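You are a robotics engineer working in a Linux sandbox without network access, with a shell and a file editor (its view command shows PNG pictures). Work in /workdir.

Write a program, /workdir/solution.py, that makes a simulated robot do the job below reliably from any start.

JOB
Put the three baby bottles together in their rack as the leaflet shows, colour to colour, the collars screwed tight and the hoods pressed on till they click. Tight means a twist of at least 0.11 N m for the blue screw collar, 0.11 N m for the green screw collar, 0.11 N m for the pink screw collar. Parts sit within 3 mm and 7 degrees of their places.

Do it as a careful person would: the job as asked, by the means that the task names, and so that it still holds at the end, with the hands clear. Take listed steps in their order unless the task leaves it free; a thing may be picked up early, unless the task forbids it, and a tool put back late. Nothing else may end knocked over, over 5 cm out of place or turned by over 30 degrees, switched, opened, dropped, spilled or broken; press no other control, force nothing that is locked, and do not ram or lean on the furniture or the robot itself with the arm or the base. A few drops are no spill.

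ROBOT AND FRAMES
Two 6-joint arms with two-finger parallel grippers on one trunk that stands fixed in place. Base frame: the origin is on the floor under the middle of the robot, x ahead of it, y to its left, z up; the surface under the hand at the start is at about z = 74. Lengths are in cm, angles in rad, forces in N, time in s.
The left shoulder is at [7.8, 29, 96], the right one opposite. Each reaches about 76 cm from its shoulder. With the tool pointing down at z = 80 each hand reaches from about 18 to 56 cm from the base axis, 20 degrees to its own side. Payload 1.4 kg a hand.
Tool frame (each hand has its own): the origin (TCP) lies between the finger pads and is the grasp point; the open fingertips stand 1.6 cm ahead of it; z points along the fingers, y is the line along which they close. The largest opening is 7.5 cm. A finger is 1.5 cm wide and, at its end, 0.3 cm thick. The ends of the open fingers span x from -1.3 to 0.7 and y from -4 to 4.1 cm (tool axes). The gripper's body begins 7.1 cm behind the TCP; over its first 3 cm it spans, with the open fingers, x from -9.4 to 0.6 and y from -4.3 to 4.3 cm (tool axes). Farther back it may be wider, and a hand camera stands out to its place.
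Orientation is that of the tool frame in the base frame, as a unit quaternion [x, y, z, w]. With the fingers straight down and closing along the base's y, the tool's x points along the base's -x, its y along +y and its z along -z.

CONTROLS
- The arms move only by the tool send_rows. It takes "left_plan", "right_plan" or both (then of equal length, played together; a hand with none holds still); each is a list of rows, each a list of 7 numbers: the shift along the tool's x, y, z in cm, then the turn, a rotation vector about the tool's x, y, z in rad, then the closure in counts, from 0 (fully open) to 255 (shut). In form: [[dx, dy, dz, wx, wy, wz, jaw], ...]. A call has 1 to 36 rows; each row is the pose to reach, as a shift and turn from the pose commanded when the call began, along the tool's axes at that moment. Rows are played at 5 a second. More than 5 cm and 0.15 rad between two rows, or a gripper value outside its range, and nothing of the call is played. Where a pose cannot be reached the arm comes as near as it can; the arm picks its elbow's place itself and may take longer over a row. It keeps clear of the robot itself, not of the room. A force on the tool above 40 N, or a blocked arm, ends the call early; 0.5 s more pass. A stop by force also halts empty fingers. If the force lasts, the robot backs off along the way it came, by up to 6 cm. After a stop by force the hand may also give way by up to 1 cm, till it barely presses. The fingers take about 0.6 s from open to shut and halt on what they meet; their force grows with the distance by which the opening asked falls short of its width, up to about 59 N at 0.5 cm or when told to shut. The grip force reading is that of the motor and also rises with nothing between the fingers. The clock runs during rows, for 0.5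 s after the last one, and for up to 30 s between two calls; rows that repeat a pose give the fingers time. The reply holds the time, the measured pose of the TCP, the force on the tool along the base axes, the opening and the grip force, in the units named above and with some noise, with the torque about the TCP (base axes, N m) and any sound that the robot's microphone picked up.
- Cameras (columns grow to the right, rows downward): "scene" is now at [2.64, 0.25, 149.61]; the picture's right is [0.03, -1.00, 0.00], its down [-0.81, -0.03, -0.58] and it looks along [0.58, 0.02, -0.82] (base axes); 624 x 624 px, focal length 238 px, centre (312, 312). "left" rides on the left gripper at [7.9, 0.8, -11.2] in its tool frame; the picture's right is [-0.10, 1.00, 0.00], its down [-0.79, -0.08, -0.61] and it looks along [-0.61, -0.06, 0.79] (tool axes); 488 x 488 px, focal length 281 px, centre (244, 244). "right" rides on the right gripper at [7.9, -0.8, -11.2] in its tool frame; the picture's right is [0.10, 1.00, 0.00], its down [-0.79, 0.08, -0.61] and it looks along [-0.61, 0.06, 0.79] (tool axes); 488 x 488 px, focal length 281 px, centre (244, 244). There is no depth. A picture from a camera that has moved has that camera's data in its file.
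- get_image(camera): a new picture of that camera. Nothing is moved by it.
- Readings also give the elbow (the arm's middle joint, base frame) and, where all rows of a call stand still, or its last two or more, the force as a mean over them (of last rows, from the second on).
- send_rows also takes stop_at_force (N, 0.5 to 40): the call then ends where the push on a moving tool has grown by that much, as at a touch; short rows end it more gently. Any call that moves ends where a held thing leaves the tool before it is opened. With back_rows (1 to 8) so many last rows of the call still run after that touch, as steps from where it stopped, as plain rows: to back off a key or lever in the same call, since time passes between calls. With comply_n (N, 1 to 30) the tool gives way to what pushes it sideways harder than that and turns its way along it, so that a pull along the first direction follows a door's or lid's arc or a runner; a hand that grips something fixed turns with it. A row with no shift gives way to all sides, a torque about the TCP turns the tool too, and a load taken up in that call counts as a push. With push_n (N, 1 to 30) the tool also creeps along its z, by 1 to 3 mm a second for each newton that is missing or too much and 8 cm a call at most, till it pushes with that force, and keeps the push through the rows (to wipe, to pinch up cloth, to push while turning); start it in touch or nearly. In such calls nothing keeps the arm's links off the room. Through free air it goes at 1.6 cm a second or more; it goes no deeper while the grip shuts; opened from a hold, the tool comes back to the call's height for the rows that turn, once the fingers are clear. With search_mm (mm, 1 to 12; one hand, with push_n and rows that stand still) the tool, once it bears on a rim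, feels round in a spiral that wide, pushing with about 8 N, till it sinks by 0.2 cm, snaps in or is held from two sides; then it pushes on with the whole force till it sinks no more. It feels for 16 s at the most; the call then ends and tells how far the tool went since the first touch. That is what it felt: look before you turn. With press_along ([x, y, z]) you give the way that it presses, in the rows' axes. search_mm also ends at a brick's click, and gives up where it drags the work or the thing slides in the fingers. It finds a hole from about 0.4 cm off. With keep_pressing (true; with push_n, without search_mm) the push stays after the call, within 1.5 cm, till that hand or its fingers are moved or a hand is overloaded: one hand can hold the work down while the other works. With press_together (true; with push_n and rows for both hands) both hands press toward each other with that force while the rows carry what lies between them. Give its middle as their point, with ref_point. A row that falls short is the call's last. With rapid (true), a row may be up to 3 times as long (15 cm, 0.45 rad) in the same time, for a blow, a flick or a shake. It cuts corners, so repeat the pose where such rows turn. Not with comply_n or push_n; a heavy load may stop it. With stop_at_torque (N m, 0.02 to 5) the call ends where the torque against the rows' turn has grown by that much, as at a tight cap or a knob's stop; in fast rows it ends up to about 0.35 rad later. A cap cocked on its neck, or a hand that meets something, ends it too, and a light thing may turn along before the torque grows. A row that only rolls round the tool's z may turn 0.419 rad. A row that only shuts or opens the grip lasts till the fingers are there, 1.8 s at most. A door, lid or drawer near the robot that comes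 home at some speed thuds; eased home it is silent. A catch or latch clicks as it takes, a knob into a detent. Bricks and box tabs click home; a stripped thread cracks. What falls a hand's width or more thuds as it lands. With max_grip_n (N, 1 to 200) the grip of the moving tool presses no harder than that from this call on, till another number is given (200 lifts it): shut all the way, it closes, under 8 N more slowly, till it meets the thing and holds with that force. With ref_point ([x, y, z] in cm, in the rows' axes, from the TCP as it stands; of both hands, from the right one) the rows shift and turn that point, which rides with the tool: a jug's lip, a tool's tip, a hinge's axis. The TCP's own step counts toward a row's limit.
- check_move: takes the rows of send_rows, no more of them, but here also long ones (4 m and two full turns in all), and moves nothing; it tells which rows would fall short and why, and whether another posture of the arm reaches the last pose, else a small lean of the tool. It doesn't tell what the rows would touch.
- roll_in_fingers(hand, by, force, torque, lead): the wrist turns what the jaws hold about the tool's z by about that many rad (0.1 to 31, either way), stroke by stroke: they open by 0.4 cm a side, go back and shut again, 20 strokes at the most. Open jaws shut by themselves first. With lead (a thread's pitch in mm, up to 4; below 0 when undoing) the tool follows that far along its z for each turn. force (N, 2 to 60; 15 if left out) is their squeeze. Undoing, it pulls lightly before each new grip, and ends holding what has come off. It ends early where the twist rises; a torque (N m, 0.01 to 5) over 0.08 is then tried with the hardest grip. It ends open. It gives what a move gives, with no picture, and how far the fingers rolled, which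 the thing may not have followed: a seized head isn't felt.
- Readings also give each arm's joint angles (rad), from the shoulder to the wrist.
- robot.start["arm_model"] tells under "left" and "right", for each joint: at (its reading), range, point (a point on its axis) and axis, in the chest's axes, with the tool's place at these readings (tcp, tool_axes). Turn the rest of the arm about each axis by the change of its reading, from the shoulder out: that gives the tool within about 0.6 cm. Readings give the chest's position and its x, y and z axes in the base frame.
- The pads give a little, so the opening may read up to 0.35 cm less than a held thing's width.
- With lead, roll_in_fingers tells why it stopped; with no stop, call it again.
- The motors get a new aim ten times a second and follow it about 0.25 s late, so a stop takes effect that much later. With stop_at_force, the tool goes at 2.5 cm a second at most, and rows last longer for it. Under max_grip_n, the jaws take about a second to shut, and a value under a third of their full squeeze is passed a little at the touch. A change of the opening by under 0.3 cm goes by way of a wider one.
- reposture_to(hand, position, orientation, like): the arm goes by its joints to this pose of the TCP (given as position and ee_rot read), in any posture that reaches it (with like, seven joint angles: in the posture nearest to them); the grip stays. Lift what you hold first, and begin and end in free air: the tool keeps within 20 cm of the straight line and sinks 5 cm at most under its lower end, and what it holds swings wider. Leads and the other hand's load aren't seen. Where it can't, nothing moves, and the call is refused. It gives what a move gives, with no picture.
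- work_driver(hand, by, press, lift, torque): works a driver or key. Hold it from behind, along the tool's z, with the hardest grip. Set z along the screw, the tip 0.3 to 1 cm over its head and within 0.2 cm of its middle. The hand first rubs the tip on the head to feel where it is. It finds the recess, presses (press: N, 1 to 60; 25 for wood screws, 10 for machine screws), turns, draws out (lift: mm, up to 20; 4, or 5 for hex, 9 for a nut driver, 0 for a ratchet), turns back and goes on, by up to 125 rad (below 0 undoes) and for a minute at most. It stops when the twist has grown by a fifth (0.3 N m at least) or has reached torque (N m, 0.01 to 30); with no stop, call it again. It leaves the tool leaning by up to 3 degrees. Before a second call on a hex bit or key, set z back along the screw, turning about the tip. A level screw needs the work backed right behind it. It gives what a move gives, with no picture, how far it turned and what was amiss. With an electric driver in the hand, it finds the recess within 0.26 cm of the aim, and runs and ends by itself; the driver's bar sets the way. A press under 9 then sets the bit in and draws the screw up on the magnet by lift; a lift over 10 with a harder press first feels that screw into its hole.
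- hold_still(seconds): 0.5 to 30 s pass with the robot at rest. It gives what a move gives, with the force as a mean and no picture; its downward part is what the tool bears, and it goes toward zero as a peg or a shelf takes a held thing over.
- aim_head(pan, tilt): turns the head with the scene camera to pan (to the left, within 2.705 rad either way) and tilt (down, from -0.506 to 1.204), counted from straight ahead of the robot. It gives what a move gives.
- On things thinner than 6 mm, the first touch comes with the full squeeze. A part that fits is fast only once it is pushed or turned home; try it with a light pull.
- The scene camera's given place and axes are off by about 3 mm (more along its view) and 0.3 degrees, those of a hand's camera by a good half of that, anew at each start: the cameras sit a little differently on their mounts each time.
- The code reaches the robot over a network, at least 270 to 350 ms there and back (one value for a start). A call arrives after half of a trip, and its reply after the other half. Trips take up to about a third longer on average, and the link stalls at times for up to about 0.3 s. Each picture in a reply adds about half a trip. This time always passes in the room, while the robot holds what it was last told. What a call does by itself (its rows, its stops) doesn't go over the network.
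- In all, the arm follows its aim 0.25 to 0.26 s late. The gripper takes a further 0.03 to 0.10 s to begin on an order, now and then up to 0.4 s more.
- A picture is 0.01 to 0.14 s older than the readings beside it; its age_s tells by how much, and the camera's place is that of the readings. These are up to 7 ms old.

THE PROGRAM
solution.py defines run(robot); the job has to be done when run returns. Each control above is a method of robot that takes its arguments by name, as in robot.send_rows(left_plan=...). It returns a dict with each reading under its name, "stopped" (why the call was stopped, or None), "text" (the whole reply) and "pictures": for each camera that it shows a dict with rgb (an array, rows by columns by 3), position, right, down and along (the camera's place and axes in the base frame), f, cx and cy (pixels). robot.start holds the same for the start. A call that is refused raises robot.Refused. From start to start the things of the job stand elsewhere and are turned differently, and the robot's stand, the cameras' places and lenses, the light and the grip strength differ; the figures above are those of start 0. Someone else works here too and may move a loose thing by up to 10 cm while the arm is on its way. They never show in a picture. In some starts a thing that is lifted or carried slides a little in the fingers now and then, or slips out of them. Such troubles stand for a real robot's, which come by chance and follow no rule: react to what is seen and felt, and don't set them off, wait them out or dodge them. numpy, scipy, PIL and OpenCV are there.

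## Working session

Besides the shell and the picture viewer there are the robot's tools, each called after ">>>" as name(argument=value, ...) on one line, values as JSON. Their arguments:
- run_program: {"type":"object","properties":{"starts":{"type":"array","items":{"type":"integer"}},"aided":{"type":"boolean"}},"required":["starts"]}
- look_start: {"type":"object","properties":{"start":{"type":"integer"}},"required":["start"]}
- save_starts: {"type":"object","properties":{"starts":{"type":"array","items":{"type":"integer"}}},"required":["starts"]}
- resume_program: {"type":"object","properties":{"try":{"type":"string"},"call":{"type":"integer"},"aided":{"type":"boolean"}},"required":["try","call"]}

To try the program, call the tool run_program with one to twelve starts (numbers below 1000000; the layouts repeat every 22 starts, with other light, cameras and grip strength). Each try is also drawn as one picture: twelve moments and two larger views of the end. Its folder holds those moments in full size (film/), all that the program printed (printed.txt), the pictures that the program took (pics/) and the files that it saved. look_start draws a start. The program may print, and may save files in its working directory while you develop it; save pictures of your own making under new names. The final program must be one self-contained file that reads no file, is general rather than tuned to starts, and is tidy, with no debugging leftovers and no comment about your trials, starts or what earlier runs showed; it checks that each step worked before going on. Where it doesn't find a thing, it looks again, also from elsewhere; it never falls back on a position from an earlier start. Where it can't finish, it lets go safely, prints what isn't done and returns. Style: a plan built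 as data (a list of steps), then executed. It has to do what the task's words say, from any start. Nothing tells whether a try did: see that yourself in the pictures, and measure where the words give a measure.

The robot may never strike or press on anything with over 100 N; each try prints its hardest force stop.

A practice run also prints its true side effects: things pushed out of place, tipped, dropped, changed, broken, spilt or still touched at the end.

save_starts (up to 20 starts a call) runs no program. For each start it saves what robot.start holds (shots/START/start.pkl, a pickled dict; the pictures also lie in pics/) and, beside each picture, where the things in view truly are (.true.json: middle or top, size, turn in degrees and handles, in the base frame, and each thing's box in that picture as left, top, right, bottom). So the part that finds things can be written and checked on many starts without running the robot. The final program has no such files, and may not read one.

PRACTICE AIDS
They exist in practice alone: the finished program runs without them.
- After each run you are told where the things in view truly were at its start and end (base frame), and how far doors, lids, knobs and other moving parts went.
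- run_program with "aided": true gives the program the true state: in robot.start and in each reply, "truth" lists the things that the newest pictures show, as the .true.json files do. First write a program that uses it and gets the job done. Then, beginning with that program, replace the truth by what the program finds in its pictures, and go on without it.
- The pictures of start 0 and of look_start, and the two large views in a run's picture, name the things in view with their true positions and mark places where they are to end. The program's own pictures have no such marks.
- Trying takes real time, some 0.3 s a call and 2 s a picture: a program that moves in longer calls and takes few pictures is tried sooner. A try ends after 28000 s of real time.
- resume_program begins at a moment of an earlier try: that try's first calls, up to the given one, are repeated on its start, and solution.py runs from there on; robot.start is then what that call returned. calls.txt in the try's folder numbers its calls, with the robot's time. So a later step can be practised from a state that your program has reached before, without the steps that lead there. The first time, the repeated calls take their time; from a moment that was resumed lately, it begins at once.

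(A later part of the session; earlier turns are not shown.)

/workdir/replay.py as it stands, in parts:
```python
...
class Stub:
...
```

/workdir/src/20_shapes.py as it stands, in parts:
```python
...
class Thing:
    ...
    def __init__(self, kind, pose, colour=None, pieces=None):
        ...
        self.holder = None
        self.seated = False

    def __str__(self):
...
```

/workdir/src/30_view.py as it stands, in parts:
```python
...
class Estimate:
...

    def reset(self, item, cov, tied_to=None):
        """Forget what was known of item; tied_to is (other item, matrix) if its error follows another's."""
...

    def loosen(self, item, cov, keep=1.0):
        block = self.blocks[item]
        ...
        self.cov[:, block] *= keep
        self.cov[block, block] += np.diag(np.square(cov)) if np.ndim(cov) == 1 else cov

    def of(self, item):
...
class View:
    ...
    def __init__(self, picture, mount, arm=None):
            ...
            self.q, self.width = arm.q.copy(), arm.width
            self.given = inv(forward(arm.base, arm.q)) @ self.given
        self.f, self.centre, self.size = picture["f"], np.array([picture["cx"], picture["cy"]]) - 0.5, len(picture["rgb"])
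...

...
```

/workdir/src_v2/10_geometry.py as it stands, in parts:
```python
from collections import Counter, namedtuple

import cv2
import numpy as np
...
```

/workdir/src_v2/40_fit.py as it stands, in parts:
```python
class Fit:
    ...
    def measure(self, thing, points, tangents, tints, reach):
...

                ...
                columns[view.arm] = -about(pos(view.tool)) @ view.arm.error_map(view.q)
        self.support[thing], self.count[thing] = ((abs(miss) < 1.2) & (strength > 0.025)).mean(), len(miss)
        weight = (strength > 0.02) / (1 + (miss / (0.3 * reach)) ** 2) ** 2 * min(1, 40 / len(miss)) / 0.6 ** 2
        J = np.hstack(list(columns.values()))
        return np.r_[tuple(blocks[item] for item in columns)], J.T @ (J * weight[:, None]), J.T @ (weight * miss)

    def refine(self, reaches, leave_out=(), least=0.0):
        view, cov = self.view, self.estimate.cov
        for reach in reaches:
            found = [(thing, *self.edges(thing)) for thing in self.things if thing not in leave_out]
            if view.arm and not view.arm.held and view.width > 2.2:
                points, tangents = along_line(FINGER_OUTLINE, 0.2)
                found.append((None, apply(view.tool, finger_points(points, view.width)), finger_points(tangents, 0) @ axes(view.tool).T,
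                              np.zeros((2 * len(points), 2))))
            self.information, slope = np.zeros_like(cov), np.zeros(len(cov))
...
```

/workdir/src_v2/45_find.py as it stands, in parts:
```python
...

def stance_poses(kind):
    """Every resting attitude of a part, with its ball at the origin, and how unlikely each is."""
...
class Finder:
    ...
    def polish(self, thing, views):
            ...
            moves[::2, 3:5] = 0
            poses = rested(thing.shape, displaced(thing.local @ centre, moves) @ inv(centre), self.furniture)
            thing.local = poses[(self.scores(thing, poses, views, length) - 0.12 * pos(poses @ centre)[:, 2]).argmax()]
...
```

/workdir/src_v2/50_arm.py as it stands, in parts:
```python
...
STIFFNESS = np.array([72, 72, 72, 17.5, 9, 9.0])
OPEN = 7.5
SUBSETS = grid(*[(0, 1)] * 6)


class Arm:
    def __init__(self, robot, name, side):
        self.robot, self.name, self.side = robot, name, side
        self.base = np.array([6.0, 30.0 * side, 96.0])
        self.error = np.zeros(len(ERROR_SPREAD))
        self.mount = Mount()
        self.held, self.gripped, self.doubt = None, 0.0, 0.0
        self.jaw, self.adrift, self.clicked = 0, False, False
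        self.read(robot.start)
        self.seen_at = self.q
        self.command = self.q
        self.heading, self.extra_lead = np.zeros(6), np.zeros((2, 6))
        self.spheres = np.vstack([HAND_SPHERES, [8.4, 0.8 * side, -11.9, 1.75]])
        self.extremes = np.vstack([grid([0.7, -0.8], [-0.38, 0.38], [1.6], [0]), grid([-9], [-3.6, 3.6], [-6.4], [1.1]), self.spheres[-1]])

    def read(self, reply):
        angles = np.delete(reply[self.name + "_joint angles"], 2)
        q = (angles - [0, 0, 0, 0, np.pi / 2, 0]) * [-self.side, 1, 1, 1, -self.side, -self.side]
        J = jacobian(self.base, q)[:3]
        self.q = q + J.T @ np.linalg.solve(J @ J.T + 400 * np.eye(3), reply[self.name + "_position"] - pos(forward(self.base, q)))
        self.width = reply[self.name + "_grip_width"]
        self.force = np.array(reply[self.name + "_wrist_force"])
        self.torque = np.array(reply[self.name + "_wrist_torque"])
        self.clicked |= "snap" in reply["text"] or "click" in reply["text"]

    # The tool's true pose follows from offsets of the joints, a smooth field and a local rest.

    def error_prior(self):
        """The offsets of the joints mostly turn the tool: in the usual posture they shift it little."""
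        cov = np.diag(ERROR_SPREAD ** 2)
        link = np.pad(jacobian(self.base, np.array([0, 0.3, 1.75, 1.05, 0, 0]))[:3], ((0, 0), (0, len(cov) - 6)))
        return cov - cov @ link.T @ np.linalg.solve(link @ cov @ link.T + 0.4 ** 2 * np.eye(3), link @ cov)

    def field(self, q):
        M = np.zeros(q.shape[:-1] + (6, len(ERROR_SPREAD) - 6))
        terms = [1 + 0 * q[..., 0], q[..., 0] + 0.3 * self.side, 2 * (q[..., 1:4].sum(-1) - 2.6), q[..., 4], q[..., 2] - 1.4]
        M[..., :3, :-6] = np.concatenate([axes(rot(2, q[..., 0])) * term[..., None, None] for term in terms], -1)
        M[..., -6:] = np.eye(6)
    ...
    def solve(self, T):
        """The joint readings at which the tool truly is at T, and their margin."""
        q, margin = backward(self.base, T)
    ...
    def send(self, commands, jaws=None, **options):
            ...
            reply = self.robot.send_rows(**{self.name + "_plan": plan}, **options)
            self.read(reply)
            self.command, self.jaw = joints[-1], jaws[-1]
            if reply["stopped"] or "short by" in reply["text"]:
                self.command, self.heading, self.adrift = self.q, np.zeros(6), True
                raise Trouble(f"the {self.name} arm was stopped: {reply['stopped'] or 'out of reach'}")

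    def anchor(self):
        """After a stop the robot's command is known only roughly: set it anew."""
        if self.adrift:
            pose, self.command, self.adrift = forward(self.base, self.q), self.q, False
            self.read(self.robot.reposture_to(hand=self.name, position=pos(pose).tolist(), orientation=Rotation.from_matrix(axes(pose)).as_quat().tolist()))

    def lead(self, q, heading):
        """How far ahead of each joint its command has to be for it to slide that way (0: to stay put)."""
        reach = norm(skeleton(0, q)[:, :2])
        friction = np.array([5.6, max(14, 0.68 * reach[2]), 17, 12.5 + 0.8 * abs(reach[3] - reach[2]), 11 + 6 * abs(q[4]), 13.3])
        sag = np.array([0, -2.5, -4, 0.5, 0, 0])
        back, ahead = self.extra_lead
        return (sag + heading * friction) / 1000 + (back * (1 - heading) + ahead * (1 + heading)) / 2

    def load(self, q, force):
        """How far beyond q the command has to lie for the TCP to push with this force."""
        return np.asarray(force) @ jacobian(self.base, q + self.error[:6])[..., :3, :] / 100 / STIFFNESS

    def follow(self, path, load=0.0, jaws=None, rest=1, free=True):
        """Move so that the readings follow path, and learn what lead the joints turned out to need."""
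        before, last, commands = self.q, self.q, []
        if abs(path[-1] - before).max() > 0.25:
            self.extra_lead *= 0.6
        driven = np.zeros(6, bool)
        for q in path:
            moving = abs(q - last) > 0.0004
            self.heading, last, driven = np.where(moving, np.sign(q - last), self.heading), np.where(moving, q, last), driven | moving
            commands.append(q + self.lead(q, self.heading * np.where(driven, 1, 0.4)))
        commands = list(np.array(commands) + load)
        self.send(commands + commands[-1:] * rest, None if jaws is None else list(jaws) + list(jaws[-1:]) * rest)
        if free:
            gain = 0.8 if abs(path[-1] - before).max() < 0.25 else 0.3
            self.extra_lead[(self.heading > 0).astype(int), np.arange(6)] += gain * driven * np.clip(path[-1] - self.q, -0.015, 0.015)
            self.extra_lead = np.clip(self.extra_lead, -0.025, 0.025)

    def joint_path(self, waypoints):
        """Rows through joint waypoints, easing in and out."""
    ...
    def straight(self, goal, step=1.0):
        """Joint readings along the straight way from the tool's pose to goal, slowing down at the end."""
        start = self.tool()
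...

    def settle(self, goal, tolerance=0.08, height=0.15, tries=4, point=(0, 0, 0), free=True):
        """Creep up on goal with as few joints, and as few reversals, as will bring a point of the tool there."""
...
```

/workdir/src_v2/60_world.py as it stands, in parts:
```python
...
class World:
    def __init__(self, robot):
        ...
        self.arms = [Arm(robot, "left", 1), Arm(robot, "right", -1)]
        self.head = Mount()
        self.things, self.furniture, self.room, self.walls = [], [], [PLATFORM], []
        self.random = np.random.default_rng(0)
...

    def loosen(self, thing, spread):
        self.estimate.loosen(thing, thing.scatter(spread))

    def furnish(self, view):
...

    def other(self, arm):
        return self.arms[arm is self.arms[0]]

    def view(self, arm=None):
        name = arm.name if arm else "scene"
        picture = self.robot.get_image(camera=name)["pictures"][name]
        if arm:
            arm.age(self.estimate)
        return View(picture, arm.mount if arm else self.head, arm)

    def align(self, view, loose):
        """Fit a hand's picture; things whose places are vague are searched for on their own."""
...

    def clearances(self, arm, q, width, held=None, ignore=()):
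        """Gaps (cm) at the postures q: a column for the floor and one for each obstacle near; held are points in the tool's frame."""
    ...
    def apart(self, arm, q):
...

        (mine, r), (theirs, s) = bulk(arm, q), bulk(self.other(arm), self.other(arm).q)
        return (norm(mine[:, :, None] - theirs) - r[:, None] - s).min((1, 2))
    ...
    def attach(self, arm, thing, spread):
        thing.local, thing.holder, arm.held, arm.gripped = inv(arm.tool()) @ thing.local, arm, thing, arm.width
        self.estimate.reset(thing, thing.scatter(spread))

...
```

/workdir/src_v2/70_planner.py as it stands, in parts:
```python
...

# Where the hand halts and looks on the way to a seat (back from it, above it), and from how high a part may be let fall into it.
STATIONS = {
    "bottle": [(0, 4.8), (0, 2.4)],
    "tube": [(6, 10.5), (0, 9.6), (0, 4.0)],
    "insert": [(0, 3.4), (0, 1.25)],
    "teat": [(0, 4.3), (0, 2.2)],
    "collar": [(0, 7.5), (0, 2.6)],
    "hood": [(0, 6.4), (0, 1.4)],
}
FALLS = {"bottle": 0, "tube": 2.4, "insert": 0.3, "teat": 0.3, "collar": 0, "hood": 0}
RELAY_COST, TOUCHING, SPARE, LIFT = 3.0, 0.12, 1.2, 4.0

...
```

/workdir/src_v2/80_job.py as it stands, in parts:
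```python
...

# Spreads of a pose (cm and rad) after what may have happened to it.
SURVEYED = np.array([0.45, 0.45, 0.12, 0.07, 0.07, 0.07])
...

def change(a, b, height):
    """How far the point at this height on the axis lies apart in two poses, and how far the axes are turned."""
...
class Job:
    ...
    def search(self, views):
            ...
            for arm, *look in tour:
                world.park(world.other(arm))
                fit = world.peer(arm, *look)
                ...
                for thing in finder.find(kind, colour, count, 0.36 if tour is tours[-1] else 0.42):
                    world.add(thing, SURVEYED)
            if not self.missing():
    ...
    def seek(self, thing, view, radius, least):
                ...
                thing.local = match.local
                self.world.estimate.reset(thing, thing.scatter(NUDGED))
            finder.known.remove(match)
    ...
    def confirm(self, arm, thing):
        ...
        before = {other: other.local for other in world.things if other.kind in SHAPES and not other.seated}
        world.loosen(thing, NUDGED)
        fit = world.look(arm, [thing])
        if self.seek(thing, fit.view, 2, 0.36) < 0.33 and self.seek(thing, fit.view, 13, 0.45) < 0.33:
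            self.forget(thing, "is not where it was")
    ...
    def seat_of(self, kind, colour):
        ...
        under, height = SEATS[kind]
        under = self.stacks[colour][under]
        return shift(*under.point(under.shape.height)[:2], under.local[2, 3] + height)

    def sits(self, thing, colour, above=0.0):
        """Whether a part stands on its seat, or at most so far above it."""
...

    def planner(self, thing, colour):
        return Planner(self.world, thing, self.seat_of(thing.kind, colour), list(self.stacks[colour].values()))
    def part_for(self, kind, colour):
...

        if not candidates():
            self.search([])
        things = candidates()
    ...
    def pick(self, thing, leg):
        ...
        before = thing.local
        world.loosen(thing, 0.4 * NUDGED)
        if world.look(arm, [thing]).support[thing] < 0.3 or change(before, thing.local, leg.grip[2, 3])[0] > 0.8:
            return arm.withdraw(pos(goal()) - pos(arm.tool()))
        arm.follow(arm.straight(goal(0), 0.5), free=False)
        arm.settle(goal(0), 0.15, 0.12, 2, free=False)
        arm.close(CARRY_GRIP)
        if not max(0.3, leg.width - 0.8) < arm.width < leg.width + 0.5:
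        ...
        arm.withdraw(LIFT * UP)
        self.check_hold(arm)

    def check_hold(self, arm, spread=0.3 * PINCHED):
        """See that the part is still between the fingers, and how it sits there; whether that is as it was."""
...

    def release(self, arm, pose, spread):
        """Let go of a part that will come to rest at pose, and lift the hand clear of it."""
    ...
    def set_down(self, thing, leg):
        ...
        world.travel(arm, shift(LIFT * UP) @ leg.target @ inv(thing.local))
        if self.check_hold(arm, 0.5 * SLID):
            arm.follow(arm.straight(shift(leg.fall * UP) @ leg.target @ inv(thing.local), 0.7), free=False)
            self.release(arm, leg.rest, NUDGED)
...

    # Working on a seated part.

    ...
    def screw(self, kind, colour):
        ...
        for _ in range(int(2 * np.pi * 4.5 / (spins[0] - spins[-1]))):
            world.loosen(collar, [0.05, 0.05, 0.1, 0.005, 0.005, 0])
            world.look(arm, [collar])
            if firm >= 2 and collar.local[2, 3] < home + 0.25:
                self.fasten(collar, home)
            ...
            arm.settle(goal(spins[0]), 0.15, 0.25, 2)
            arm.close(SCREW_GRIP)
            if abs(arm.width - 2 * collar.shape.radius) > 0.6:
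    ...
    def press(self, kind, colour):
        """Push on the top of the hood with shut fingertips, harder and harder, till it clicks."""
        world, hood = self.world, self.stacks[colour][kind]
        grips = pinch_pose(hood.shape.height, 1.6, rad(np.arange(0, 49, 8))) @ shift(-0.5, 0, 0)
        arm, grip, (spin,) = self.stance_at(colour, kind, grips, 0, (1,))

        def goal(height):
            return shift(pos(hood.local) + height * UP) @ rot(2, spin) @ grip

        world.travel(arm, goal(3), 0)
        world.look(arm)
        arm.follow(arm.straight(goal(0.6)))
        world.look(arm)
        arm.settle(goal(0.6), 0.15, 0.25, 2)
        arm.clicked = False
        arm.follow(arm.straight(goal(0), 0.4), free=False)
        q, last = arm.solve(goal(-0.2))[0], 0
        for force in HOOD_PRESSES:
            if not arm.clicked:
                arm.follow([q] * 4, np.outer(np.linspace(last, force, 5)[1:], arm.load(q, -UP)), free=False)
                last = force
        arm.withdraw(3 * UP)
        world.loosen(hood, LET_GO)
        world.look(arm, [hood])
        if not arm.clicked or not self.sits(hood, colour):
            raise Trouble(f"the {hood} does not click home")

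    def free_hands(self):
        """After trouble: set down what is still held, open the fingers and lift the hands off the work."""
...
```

```bash
cd /workdir && python3 - <<'EOF'
def edit(p, *pairs):
    s=open(p).read()
    for a,b in pairs:
        assert s.count(a)==1,(p,a,s.count(a))
        s=s.replace(a,b)
    open(p,'w').write(s)
def between(p,a,b,new):
    s=open(p).read(); i=s.index(a); j=s.index(b,i) if b else len(s); open(p,'w').write(s[:i]+new+s[j:])
open('tmp/ed.py','w').write('''def edit(p, *pairs):
    s=open(p).read()
    for a,b in pairs:
        assert s.count(a)==1,(p,a,s.count(a))
        s=s.replace(a,b)
    open(p,'w').write(s)
def between(p,a,b,new):
    s=open(p).read(); i=s.index(a); j=s.index(b,i) if b else len(s); open(p,'w').write(s[:i]+new+s[j:])
''')
edit('src/10_geometry.py',("from collections import Counter, namedtuple\n","from collections import Counter, namedtuple\nfrom contextlib import suppress\n"))
edit('src/20_shapes.py',("        self.seated = False\n","        self.seated = self.clicked = False\n"))
edit('src/30_view.py',("inv(forward(arm.base, arm.q)) @ self.given","inv(forward(arm.base, arm.reading)) @ self.given"))
between('src/30_view.py',"    def reset(self, item, cov, tied_to","    def loosen",'''    def reset(self, item, cov):
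        """Forget what was known of item."""
        if item not in self.blocks:
            self.blocks[item] = slice(len(self.cov), len(self.cov) + len(cov))
            self.cov = np.pad(self.cov, (0, len(cov)))
        self.loosen(item, cov, keep=0.0)

''')
edit('src/30_view.py',("        self.cov[block, block] += np.diag(np.square(cov)) if np.ndim(cov) == 1 else cov\n",
 "        self.cov[block, block] += (np.diag(np.square(cov)) if np.ndim(cov) == 1 else cov) + 1e-10 * np.eye(len(cov))\n"))
between('src/40_fit.py',"        self.support[thing], self.count[thing] = ((abs","    def refine",'''        weight = (strength > 0.02) / (1 + (miss / (0.3 * reach)) ** 2) ** 2 * min(1, 40 / len(miss)) / 0.6 ** 2
        # The edges of one thing err together by a part of a pixel, and most so in the size that they give it.
        middle = points.mean(0)
        shared = about(middle, along(middle, unit(middle - view.eye)))
        shared *= np.array([0.2, 0.2, 0.7 if thing and thing.kind in SHAPES else 0.25, 0.2, 0.2, 0.2]) / (np.sqrt((shared ** 2).mean(0)) + 1e-6)
        J = np.c_[np.hstack(list(columns.values())), miss]
        rest = J - shared @ np.linalg.solve((shared.T * weight) @ shared + np.eye(6), (shared.T * weight) @ J)
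        self.support[thing], self.count[thing] = ((abs(rest[:, -1]) < 1.2) & (strength > 0.025)).mean(), len(miss)
        normal = (J[:, :-1].T * weight) @ rest
        return np.r_[tuple(blocks[item] for item in columns)], normal[:, :-1], normal[:, -1]

''')
edit('src/45_find.py',('''def stance_poses(kind):''','''def on_the_level(shape, poses, furniture):
    feet = apply(poses, shape.rims[::3])
    return np.ptp(floor_under(feet + 0.4 * unit(feet - feet.mean(-2, keepdims=True)), furniture), axis=-1) == 0


def settled(kind, poses, furniture):
    """The poses as the floor would have them: clear of any step, a part takes one of its stances."""
    shape, stances, axis = SHAPES[kind], rad([tilt for tilt, _ in STANCES[kind]]), poses[..., :3, 2]
    centre, tilt = shift(0, 0, shape.ball[0]), angle_between(axis, UP)
    turn = (stances[abs(tilt[..., None] - stances).argmin(-1)] - tilt) * on_the_level(shape, poses, furniture)
    moves = np.concatenate([0 * axis, unit(np.cross(UP, axis)) * turn[..., None]], -1)
    return rested(shape, displaced(poses @ centre, moves) @ inv(centre), furniture)


def stance_poses(kind):'''),
("poses = rested(thing.shape, displaced(thing.local @ centre, moves) @ inv(centre), self.furniture)","poses = settled(thing.kind, displaced(thing.local @ centre, moves) @ inv(centre), self.furniture)"))

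p='src/50_arm.py'
between(p,"OPEN = 7.5","    # The tool's true pose",'''SUBSETS = grid(*[(0, 1)] * 6)
SHOULDER = np.eye(6)[1]
OPEN = 7.5

# A joint trails its motor's reading by the play of its gear and by a share of the lead that the command has.
PLAY = np.array([0.00215, 0, 0, 0, 0, 0])
GIVE = np.array([0.05, 0.058, 0.02, 0.03, 0.08, 0.07])


class Arm:
    def __init__(self, robot, name, side):
        self.robot, self.name, self.side, self.partner = robot, name, side, None
        self.base = np.array([6.0, 30.0 * side, 96.0])
        self.error = np.zeros(len(ERROR_SPREAD))
        self.mount = Mount()
        self.held = self.work = None
        self.gripped = self.doubt = self.jaw = 0.0
        self.reading = self.command = self.play = np.zeros(6)
        self.extra_lead, self.lessons = np.zeros((2, 2, 6))
        self.read(robot.start, lost=True)
        self.seen_at = self.q
        self.spheres = np.vstack([HAND_SPHERES, [8.4, 0.8 * side, -11.9, 1.75]])
        self.extremes = np.vstack([grid([0.7, -0.8], [-0.38, 0.38], [1.6], [0]), grid([-9], [-3.6, 3.6], [-6.4], [1.1]), self.spheres[-1]])

    def read(self, reply, lost=False):
        """Take in a reply; lost means that the robot has put the measured pose in place of its command."""
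        angles = np.delete(reply[self.name + "_joint angles"], 2)
        q = (angles - [0, 0, 0, 0, np.pi / 2, 0]) * [-self.side, 1, 1, 1, -self.side, -self.side]
        J = jacobian(self.base, q)[:3]
        q += J.T @ np.linalg.solve(J @ J.T + 400 * np.eye(3), reply[self.name + "_position"] - pos(forward(self.base, q)))
        self.play, self.reading = np.clip(self.play + q - self.reading, -PLAY, PLAY), q
        if lost:
            self.command, self.adrift = q, True
        self.q = q - self.play - GIVE * (self.command - q)
        self.width = reply[self.name + "_grip_width"]
        self.force = np.array(reply[self.name + "_wrist_force"])
        self.torque = np.array(reply[self.name + "_wrist_torque"])
        if self.work and ("snap" in reply["text"] or "click" in reply["text"]):
            self.work.clicked = True

''')
edit(p,('"""The joint readings at which the tool','"""The joint angles at which the tool'),("Joint readings along the straight","Joint angles along the straight"))
between(p,"            self.read(reply)\n            self.command, self.jaw","    def joint_path",'''            self.command, self.jaw = joints[-1], jaws[-1]
            stopped = reply["stopped"] or ("short by" in reply["text"] and "out of reach")
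            self.read(reply, lost=bool(stopped))
            if stopped:
                self.partner.read(reply, lost=True)
                raise Trouble(f"the {self.name} arm was stopped: {stopped}")

    def anchor(self):
        """Where the robot's command is known only roughly, set it anew."""
        if self.adrift:
            pose, self.command, self.adrift = forward(self.base, self.reading), self.reading, False
            self.read(self.robot.reposture_to(hand=self.name, position=pos(pose).tolist(), orientation=Rotation.from_matrix(axes(pose)).as_quat().tolist()))

    def lead(self, q, heading):
        """How far ahead of each joint its command has to be for it to slide that way (0: to stay put)."""
        reach = norm(skeleton(0, q)[:, :2])
        friction = np.array([5.9, max(14, 0.66 * reach[2]), 16.5, 12.5 + 0.7 * abs(reach[3] - reach[2]), 11.5 + 6 * abs(q[4]), 13.8])
        sag = np.array([0, -2.5, -4, 0.5, 0, 0])
        back, ahead = self.extra_lead
        return (sag + heading * friction) * (1 + GIVE) / 1000 + heading * PLAY + (back * (1 - heading) + ahead * (1 + heading)) / 2

    def load(self, q, force):
        """How far beyond q the command has to lie for the TCP to push with this force."""
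        return np.asarray(force) @ jacobian(self.base, q + self.error[:6])[..., :3, :] * (1 + GIVE) / STIFFNESS / 100

    def follow(self, path, load=0.0, jaws=None, rest=1, free=True):
        """Move the joints along path; from a short, free move, learn what lead they turned out to need."""
        before, last, heading, commands = self.q, self.q, np.zeros(6), []
        far = abs(path[-1] - before).max() > 0.25
        if far:
            self.extra_lead, self.lessons = 0.6 * self.extra_lead, 0 * self.lessons
        for q in path:
            moving = abs(q - last) > 0.0008
            heading, last = np.where(moving, np.sign(q - last), heading), np.where(moving, q, last)
            commands.append(q + self.lead(q, heading))
        commands = list(np.array(commands) + load)
        self.send(commands + commands[-1:] * rest, None if jaws is None else list(jaws) + list(jaws[-1:]) * rest)
        if free and not far:
            driven, stuck = np.array([heading < 0, heading > 0]), abs(self.q - before) < 0.3 * abs(path[-1] - before)
            gain = np.where(stuck, 1, np.maximum(1 / (1.5 + self.lessons), 0.3))
            self.extra_lead = np.clip(self.extra_lead + driven * gain * np.clip(path[-1] - self.q, -0.012, 0.012), -0.02, 0.02)
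            self.lessons = self.lessons + driven

''')
between(p,"    def settle(",None,'''    def settle(self, goal, tolerance, height, tries, point=(0, 0, 0), way=UP, free=True):
        """Creep up on goal with as few joints as will bring a point of the tool there; a miss along way counts as height."""
        weights = np.diag(1 / np.array([tolerance, tolerance, height, rad(2), rad(2), rad(5)]))
        weights[:2, 2] = -way[:2] / way[2] / tolerance
        for _ in range(tries):
            here = self.tool() @ shift(point)
            miss = weights @ difference(here, goal @ shift(point))
            if norm(miss) < 1:
                break
            J = weights @ difference(here, self.tool(self.q + 1e-4 * np.eye(6)) @ shift(point)).T / 1e-4
            parts = J * SUBSETS[:, None]
            moves = np.linalg.solve(np.swapaxes(parts, 1, 2) @ parts + 300 * np.eye(6), (miss @ parts)[..., None])[..., 0]
            cost = norm(miss - moves @ J.T) ** 2 + SUBSETS @ ((J * [0.001, 0.002, 0.002, 0.002, 0.002, 0.002]) ** 2).sum(0)
            cost[slack(self.q + moves) < 0.02] = np.inf
            if not SUBSETS[cost.argmin()].any():
                break
            self.follow(self.q + moves[cost.argmin()] * np.array([[0.6], [1]]), rest=0, free=free)

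    def arc(self, point):
        """How a point of the tool shifts as the shoulder alone turns, and that turn, for each cm that the point rises."""
        way = np.diff(pos(self.tool(self.q + np.outer([0, 1e-4], SHOULDER)) @ shift(point)), axis=0)[0]
        return way / way[2], 1e-4 / way[2] * SHOULDER

    def dip(self, point, depths):
        """Lower a point of the tool through these depths by the shoulder alone, till it bears on something."""
        start, turn = self.q[1], self.arc(point)[1][1]
        for k, depth in enumerate(depths):
            before = self.q[1]
            self.follow(self.q + np.outer([0.6, 1], SHOULDER) * (start - depth * turn - before), rest=0, free=False)
            if k and (before - self.q[1]) / turn < 0.4 * (depth - depths[k - 1]):
                break

    def jaw_for(self, width):
        return float(np.clip(255 * (1 - (width - 0.05) / OPEN), 0, 255))

    def close(self, force):
        """Shut the fingers on whatever lies between them; a part that shifts under them may halt the first go."""
        for _ in range(2):
            with suppress(Trouble):
                return self.send([self.command] * 2, [255] * 2, max_grip_n=force)

    def open(self, width):
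        """Open the fingers where the hand stands; the robot then takes the measured pose for its command."""
        self.send([self.reading])
        self.command, self.adrift = self.reading, True
        self.send([self.command] * 2, [self.jaw_for(width)] * 2)
''')

p='src/60_world.py'
edit(p,("        self.head = Mount()\n","        self.arms[0].partner, self.arms[1].partner = self.arms[::-1]\n        self.head = Mount()\n"),
('''    def other(self, arm):
        return self.arms[arm is self.arms[0]]

''',''),("bulk(self.other(arm), self.other(arm).q)","bulk(arm.partner, arm.partner.q)"),
('''        picture = self.robot.get_image(camera=name)["pictures"][name]
        if arm:
            arm.age(self.estimate)
        return View(picture, arm.mount''','''        reply = self.robot.get_image(camera=name)
        if arm:
            arm.read(reply)
            arm.age(self.estimate)
        return View(reply["pictures"][name], arm.mount'''),
('''    def loosen(self, thing, spread):
        self.estimate.loosen(thing, thing.scatter(spread))
''','''    def leeway(self, thing, spread):
        """The spread as it goes for a loose part: on the level, its height and its tilt are known."""
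        return spread * ([1, 1, 0.2, 0.1, 0.1, 1] if on_the_level(thing.shape, thing.local, self.furniture) else 1)
'''),
('''        thing.local, thing.holder, arm.held, arm.gripped = inv(arm.tool()) @ thing.local, arm, thing, arm.width
''','''        """A part goes with the fingers, which have pushed it to their middle."""
        local = inv(arm.tool()) @ thing.local
        thing.local = shift(0, local[1, 2] * (pos(local) @ local[:3, 2]) - local[1, 3], 0) @ local
        thing.holder, arm.held, arm.gripped = arm, thing, arm.width
'''))
between(p,"    def align(","    def clearances",'''    def align(self, view, doubted):
        """Fit a hand's picture; the doubted thing and others whose places are vague are searched for on their own."""
        fit = Fit(view, self.things, self.estimate)
        vague = [thing for thing in fit.things if thing is doubted or (thing.kind in SHAPES and len(fit.outlines[thing][0]) > 12 and
                 np.trace(self.estimate.of(thing)[:3, :3]) * view.scale(thing.middle()) ** 2 > 25)]
        fit.find_hand()
        fit.refine((4, 3), leave_out=vague)
        for thing in vague:
            fit.find_thing(thing)
        fit.refine((3, 3))
        fit.trace()
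        fit.refine((2, 2), least=0.3)
        return fit

    def second_guess(self, fit, doubted, item, cov, merit):
        """Fit the picture again with item freer by cov, and keep that fit if it is clearly better."""
        found, before = fit.total, self.estimate.cov.copy()
        fit.nudge(-found)
        self.estimate.loosen(item, cov)
        wider = self.align(fit.view, doubted)
        if merit(wider) > merit(fit) + 0.12:
            return wider
        wider.nudge(-wider.total)
        self.estimate.cov = before
        fit.nudge(found)
        return fit

    def look(self, arm, thing=None, spread=None, wider=()):
        """Correct the estimate by a picture. A thing may have moved by spread or, if it matches poorly then, by a wider one."""
        if thing:
            self.estimate.loosen(thing, thing.scatter(spread))
        fit = self.align(self.view(arm), thing)
        if fit.quality() < 0.55:
            cov = 0.5 * arm.error_prior() + np.diag(np.r_[np.zeros(21), [0.4] * 3, [0.02] * 3] ** 2)
            fit = self.second_guess(fit, thing, arm, cov, Fit.quality)
        for spread, enough in zip(wider, (0.78, 0.5)):
            if fit.support[thing] < enough:
                fit = self.second_guess(fit, thing, thing, thing.scatter(spread), lambda fit: fit.support[thing])
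        fit.commit()
        return fit

''')

p='src/70_planner.py'
between(p,"# Where the hand halts","RELAY_COST",'''# Where the hand halts and looks on the way to a seat (back from it, above it), and from how high a part may be let fall into it.
STATIONS = {
    "bottle": [(0, 5.0), (0, 2.9)],
    "tube": [(6, 10.5), (0, 9.6), (0, 3.6)],
    "insert": [(0, 3.6), (0, 1.7)],
    "teat": [(0, 4.4), (0, 2.5)],
    "collar": [(0, 7.5), (0, 2.2)],
    "hood": [(0, 6.4), (0, 1.6)],
}
FALLS = {"bottle": 0, "tube": 2.2, "insert": 0.3, "teat": 0.3, "collar": 0, "hood": 0}
''')

p='src/80_job.py'
s=open(p).read().replace("world.other(arm)","arm.partner"); open(p,'w').write(s)
between(p,"# Spreads of a pose","def change",'''# The rim that a part has to pass: its height over the seat, the leeway there, and the height below which the part is in.
Rim = namedtuple("Rim", "height leeway passed")
RIMS = {"bottle": Rim(2.0, 0.3, 1.3), "tube": Rim(2.2, 0.5, 2.7), "insert": Rim(0.85, 0.16, 0.45),
        "teat": Rim(1.3, 0.3, 0.55), "collar": Rim(1.0, 0.16, 0.35), "hood": Rim(0.7, 0.2, 0.42)}
DIPS = 10

# Spreads of a pose (cm and rad) after what may have happened to it.
SURVEYED = np.array([0.45, 0.45, 0.12, 0.07, 0.07, 0.07])
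NUDGED = np.array([0.25, 0.25, 0.05, 0.04, 0.04, 0.05])
LET_GO = np.array([0.12, 0.12, 0.12, 0.015, 0.015, 0.001])
COCKED = np.array([0.3, 0.3, 0.5, 0.2, 0.2, 0.001])
SEATED = np.array([0.1, 0.1, 0.02, 0.004, 0.004, 0.001])
PINCHED = np.array([0.12, 0.1, 0.12, 0.035, 0.025, 0.035])
CARRIED = np.array([0.02, 0.015, 0.02, 0.005, 0.005, 0.005])
SLID = np.array([0.4, 0.1, 0.4, 0.06, 0.17, 0.06])

GRIP, SCREW_PRESS, TIGHT_TWIST = 45, 16, 0.25
HOOD_PRESSES = (8, 14, 20, 26)


''')
edit(p,("world.add(thing, SURVEYED)","world.add(thing, world.leeway(thing, SURVEYED))"),
("self.world.estimate.reset(thing, thing.scatter(NUDGED))","self.world.estimate.reset(thing, thing.scatter(self.world.leeway(thing, NUDGED)))"),
('''        world.loosen(thing, NUDGED)
        fit = world.look(arm, [thing])
''','''        fit = world.look(arm, thing, world.leeway(thing, NUDGED))
'''),
('''        under = self.stacks[colour][under]
        return shift(*under.point(under.shape.height)[:2], under.local[2, 3] + height)
''','''        stack = self.stacks[colour]
        top = [part for part in stack.values() if part.kind != kind][-1]
        return shift(*(stack[under].middle() + top.middle())[:2] / 2, stack[under].local[2, 3] + height)
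'''),
('''        if not candidates():
            self.search([])''','''        if not candidates() or self.last_seen is not None:
            self.search([])'''),
('''        world.loosen(thing, 0.4 * NUDGED)
        if world.look(arm, [thing]).support''','''        if world.look(arm, thing, world.leeway(thing, 0.2 * NUDGED)).support'''),
("arm.settle(goal(0), 0.15, 0.12, 2, free=False)\n        arm.close(CARRY_GRIP)","arm.settle(goal(0), 0.15, 0.12, 2, free=False)\n        arm.close(GRIP)"),
("arm.close(SCREW_GRIP)","arm.close(GRIP)"),("                arm.close(CARRY_GRIP)","                arm.close(GRIP)"),
("self.check_hold(arm, SLID)","self.check_hold(arm)"),
('''            world.loosen(collar, [0.05, 0.05, 0.1, 0.005, 0.005, 0])
            world.look(arm, [collar])
''','''            world.look(arm, collar, [0.03, 0.03, 0.15, 0.005, 0.005, 0])
'''))
between(p,"    def sits(","    def planner",'''    def sits(self, thing, colour, above=0.4):
        """Whether a part stands on its seat, or at most so far above it."""
        miss = thing.point(thing.shape.ball[0]) - pos(self.seat_of(thing.kind, colour)) - thing.shape.ball[0] * UP
        return norm(miss[:2]) < 0.7 and -0.8 < miss[2] < above and angle_between(thing.pose()[:3, 2], UP) < rad(8 + 2 * above)

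''')
between(p,"    def check_hold(","    def release",'''    def check_hold(self, arm, before=None):
        """See that the part is still between the fingers, and how it sits there; whether that is as before."""
        thing = arm.held
        before = thing.local if before is None else before
        for _ in range(2):
            support = self.world.look(arm, thing, CARRIED, (SLID, 2.5 * SLID)).support[thing]
            if arm.width < max(0.3, 0.45 * arm.gripped):
                self.forget(thing, "slipped out of the fingers")
            if support > 0.4:
                apart, turned = change(before, thing.local, thing.shape.height / 2)
                return apart < 0.5 and turned < rad(7)
        raise Trouble(f"the {thing} cannot be made out in the fingers")

''')
between(p,"        if self.check_hold(arm, 0.5 * SLID):\n            arm.follow","    # Working on a seated part",'''        if self.check_hold(arm):
            arm.follow(arm.straight(shift(leg.fall * UP) @ leg.target @ inv(thing.local), 0.7), free=False)
            self.release(arm, leg.rest, world.leeway(Thing(thing.kind, leg.rest), NUDGED))

    def set_in(self, thing, leg, colour):
        """Lower a part into its seat and let go; whether it then sits there."""
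        world, arm, planned = self.world, leg.arm, thing.local
        first, *others = STATIONS[thing.kind]

        def goal(back, height):
            return over_seat(self.seat_of(thing.kind, colour) @ leg.target @ inv(thing.local), back, height)

        world.travel(arm, goal(*first))
        arm.work = thing
        for station in others:
            if not self.check_hold(arm, planned):
                return False
            arm.follow(arm.straight(goal(*station), 1.5))
        if not self.enter(thing, leg, colour, goal):
            arm.withdraw(first[1] * UP)
            if self.check_hold(arm, planned):
                raise Trouble(f"the {thing} does not go into its seat")
            return False
        seat = self.seat_of(thing.kind, colour)
        self.release(arm, seat, LET_GO)
        support = world.look(arm, thing, 0 * LET_GO, (COCKED, 2 * COCKED)).support[thing]
        if support < 0.3 and not thing.clicked:
            self.forget(thing, "did not stay in its seat")
        if thing.clicked or self.sits(thing, colour):
            self.fasten(thing, seat[2, 3])
        return thing.seated

    def enter(self, thing, leg, colour, goal):
        """Dip a part lightly where the opening is likeliest, and anew after each miss; whether it went in."""
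        arm, rim, hover, planned = leg.arm, RIMS[thing.kind], STATIONS[thing.kind][-1][1], thing.local
        sight = unit(arm.tool()[:2, :3] @ [-0.61, 0, 0.79])
        spots = grid(*[np.linspace(-1, 1, 35)] * 2)
        odds = (1 + (spots @ sight / 0.4) ** 2 + (spots @ (sight[::-1] * [1, -1]) / 0.2) ** 2) ** -3
        takes = np.exp(-(norm(spots - spots[:, None]) / rim.leeway) ** 2)

        def offset():
            return thing.point(0) - pos(self.seat_of(thing.kind, colour))

        self.check_hold(arm)
        for _ in range(DIPS):
            aim, (way, turn) = np.r_[spots[(takes @ odds).argmax()], 0], arm.arc(pos(thing.local))
            for _ in range(2):
                before = offset()
                arm.settle(shift(aim + way * (hover - rim.height)) @ goal(0, rim.height), 0.45 * rim.leeway, 0.35, 5, pos(thing.local), way)
                if norm(offset() - before) < 0.6:
                    break
                self.check_hold(arm)
            tried, lowest = offset() - way * (offset()[2] - rim.height), max(leg.fall, rim.height - 0.8) - 0.2
            arm.dip(pos(thing.local), offset()[2] - np.linspace(rim.height + 0.15, lowest, 3 if rim.height - lowest > 0.7 else 2))
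            if not self.check_hold(arm, planned):
                return False
            if thing.clicked or self.sits(thing, colour, max(rim.passed, leg.fall + 0.25)):
                if offset()[2] > leg.fall + 0.4:
                    arm.follow(arm.straight(shift(tried * [1, 1, 0]) @ goal(0, leg.fall + 0.1), 0.5), free=False)
                return True
            odds *= 1 - 0.8 * takes[norm(spots - tried[:2]).argmin()]
            arm.follow(arm.q + np.outer([0.6, 1], turn) * (hover - offset()[2]), rest=0)
        return False

    def fasten(self, thing, height):
        thing.local, thing.seated = shift(*thing.point(thing.shape.ball[0])[:2], height), True
        self.world.estimate.reset(thing, thing.scatter(SEATED))

''')
between(p,"        world, hood = self.world, self.stacks[colour][kind]\n","    def free_hands",'''        world, hood = self.world, self.stacks[colour][kind]
        if hood.clicked:
            return
        grips = pinch_pose(hood.shape.height, 1.6, rad(np.arange(0, 49, 8))) @ shift(-0.5, 0, 0)
        arm, grip, (spin,) = self.stance_at(colour, kind, grips, 0, (1,))

        def goal(height):
            return shift(pos(hood.local) + height * UP) @ rot(2, spin) @ grip

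        world.travel(arm, goal(4), 0)
        arm.work = hood
        world.look(arm)
        arm.follow(arm.straight(goal(1.3)))
        arm.settle(goal(1.3), 0.15, 0.3, 2)
        arm.follow(arm.straight(goal(0), 0.4), free=False)
        q, last = arm.solve(goal(-0.2))[0], 0
        for force in HOOD_PRESSES:
            if not hood.clicked:
                arm.follow([q] * 4, np.outer(np.linspace(last, force, 5)[1:], arm.load(q, -UP)), free=False)
                last = force
        arm.withdraw(4 * UP)
        if not hood.clicked:
            raise Trouble(f"the {hood} does not click home")

''')
EOF
python3 build.py && python3 -c "import S" && grep -n "heading\|\.loosen(\|other(" src/*.py devhook.py | cut -c1-170
```

```text
src/30_view.py:23:        self.loosen(item, cov, keep=0.0)
src/45_find.py:62:    rows = np.array([(heading, rad(tilt), odds) for tilt, odds in STANCES[kind]
src/45_find.py:63:                     for heading in np.linspace(0, 2 * np.pi, 24 if 0 < tilt < 180 else 1, endpoint=False)])
src/50_arm.py:74:        estimate.loosen(self, ERROR_SPREAD * np.sqrt(1 - keep ** 2), keep)
src/50_arm.py:122:    def lead(self, q, heading):
src/50_arm.py:128:        return (sag + heading * friction) * (1 + GIVE) / 1000 + heading * PLAY + (back * (1 - heading) + ahead * (1 + heading)) / 2
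src/50_arm.py:136:        before, last, heading, commands = self.q, self.q, np.zeros(6), []
src/50_arm.py:142:            heading, last = np.where(moving, np.sign(q - last), heading), np.where(moving, q, last)
src/50_arm.py:143:            commands.append(q + self.lead(q, heading))
src/50_arm.py:147:            driven, stuck = np.array([heading < 0, heading > 0]), abs(self.q - before) < 0.3 * abs(path[-1] - before)
src/60_world.py:87:        self.estimate.loosen(item, cov)
src/60_world.py:99:            self.estimate.loosen(thing, thing.scatter(spread))
src/70_planner.py:180:            for heading in rad(np.arange(0, 360 if tilt else 1, 30)):
src/70_planner.py:181:                attitude = rot(2, heading) @ rot(1, rad(tilt)) @ shift(-shape.middle)
devhook.py:46:    pickle.dump(dict(n=s.robot.n, arm=s.name, q0=q0, path=np.array(path), cmd=s.command, q=s.q, sag=sag, heading=s.heading, load=load, F=s.force, T=s.torque
```

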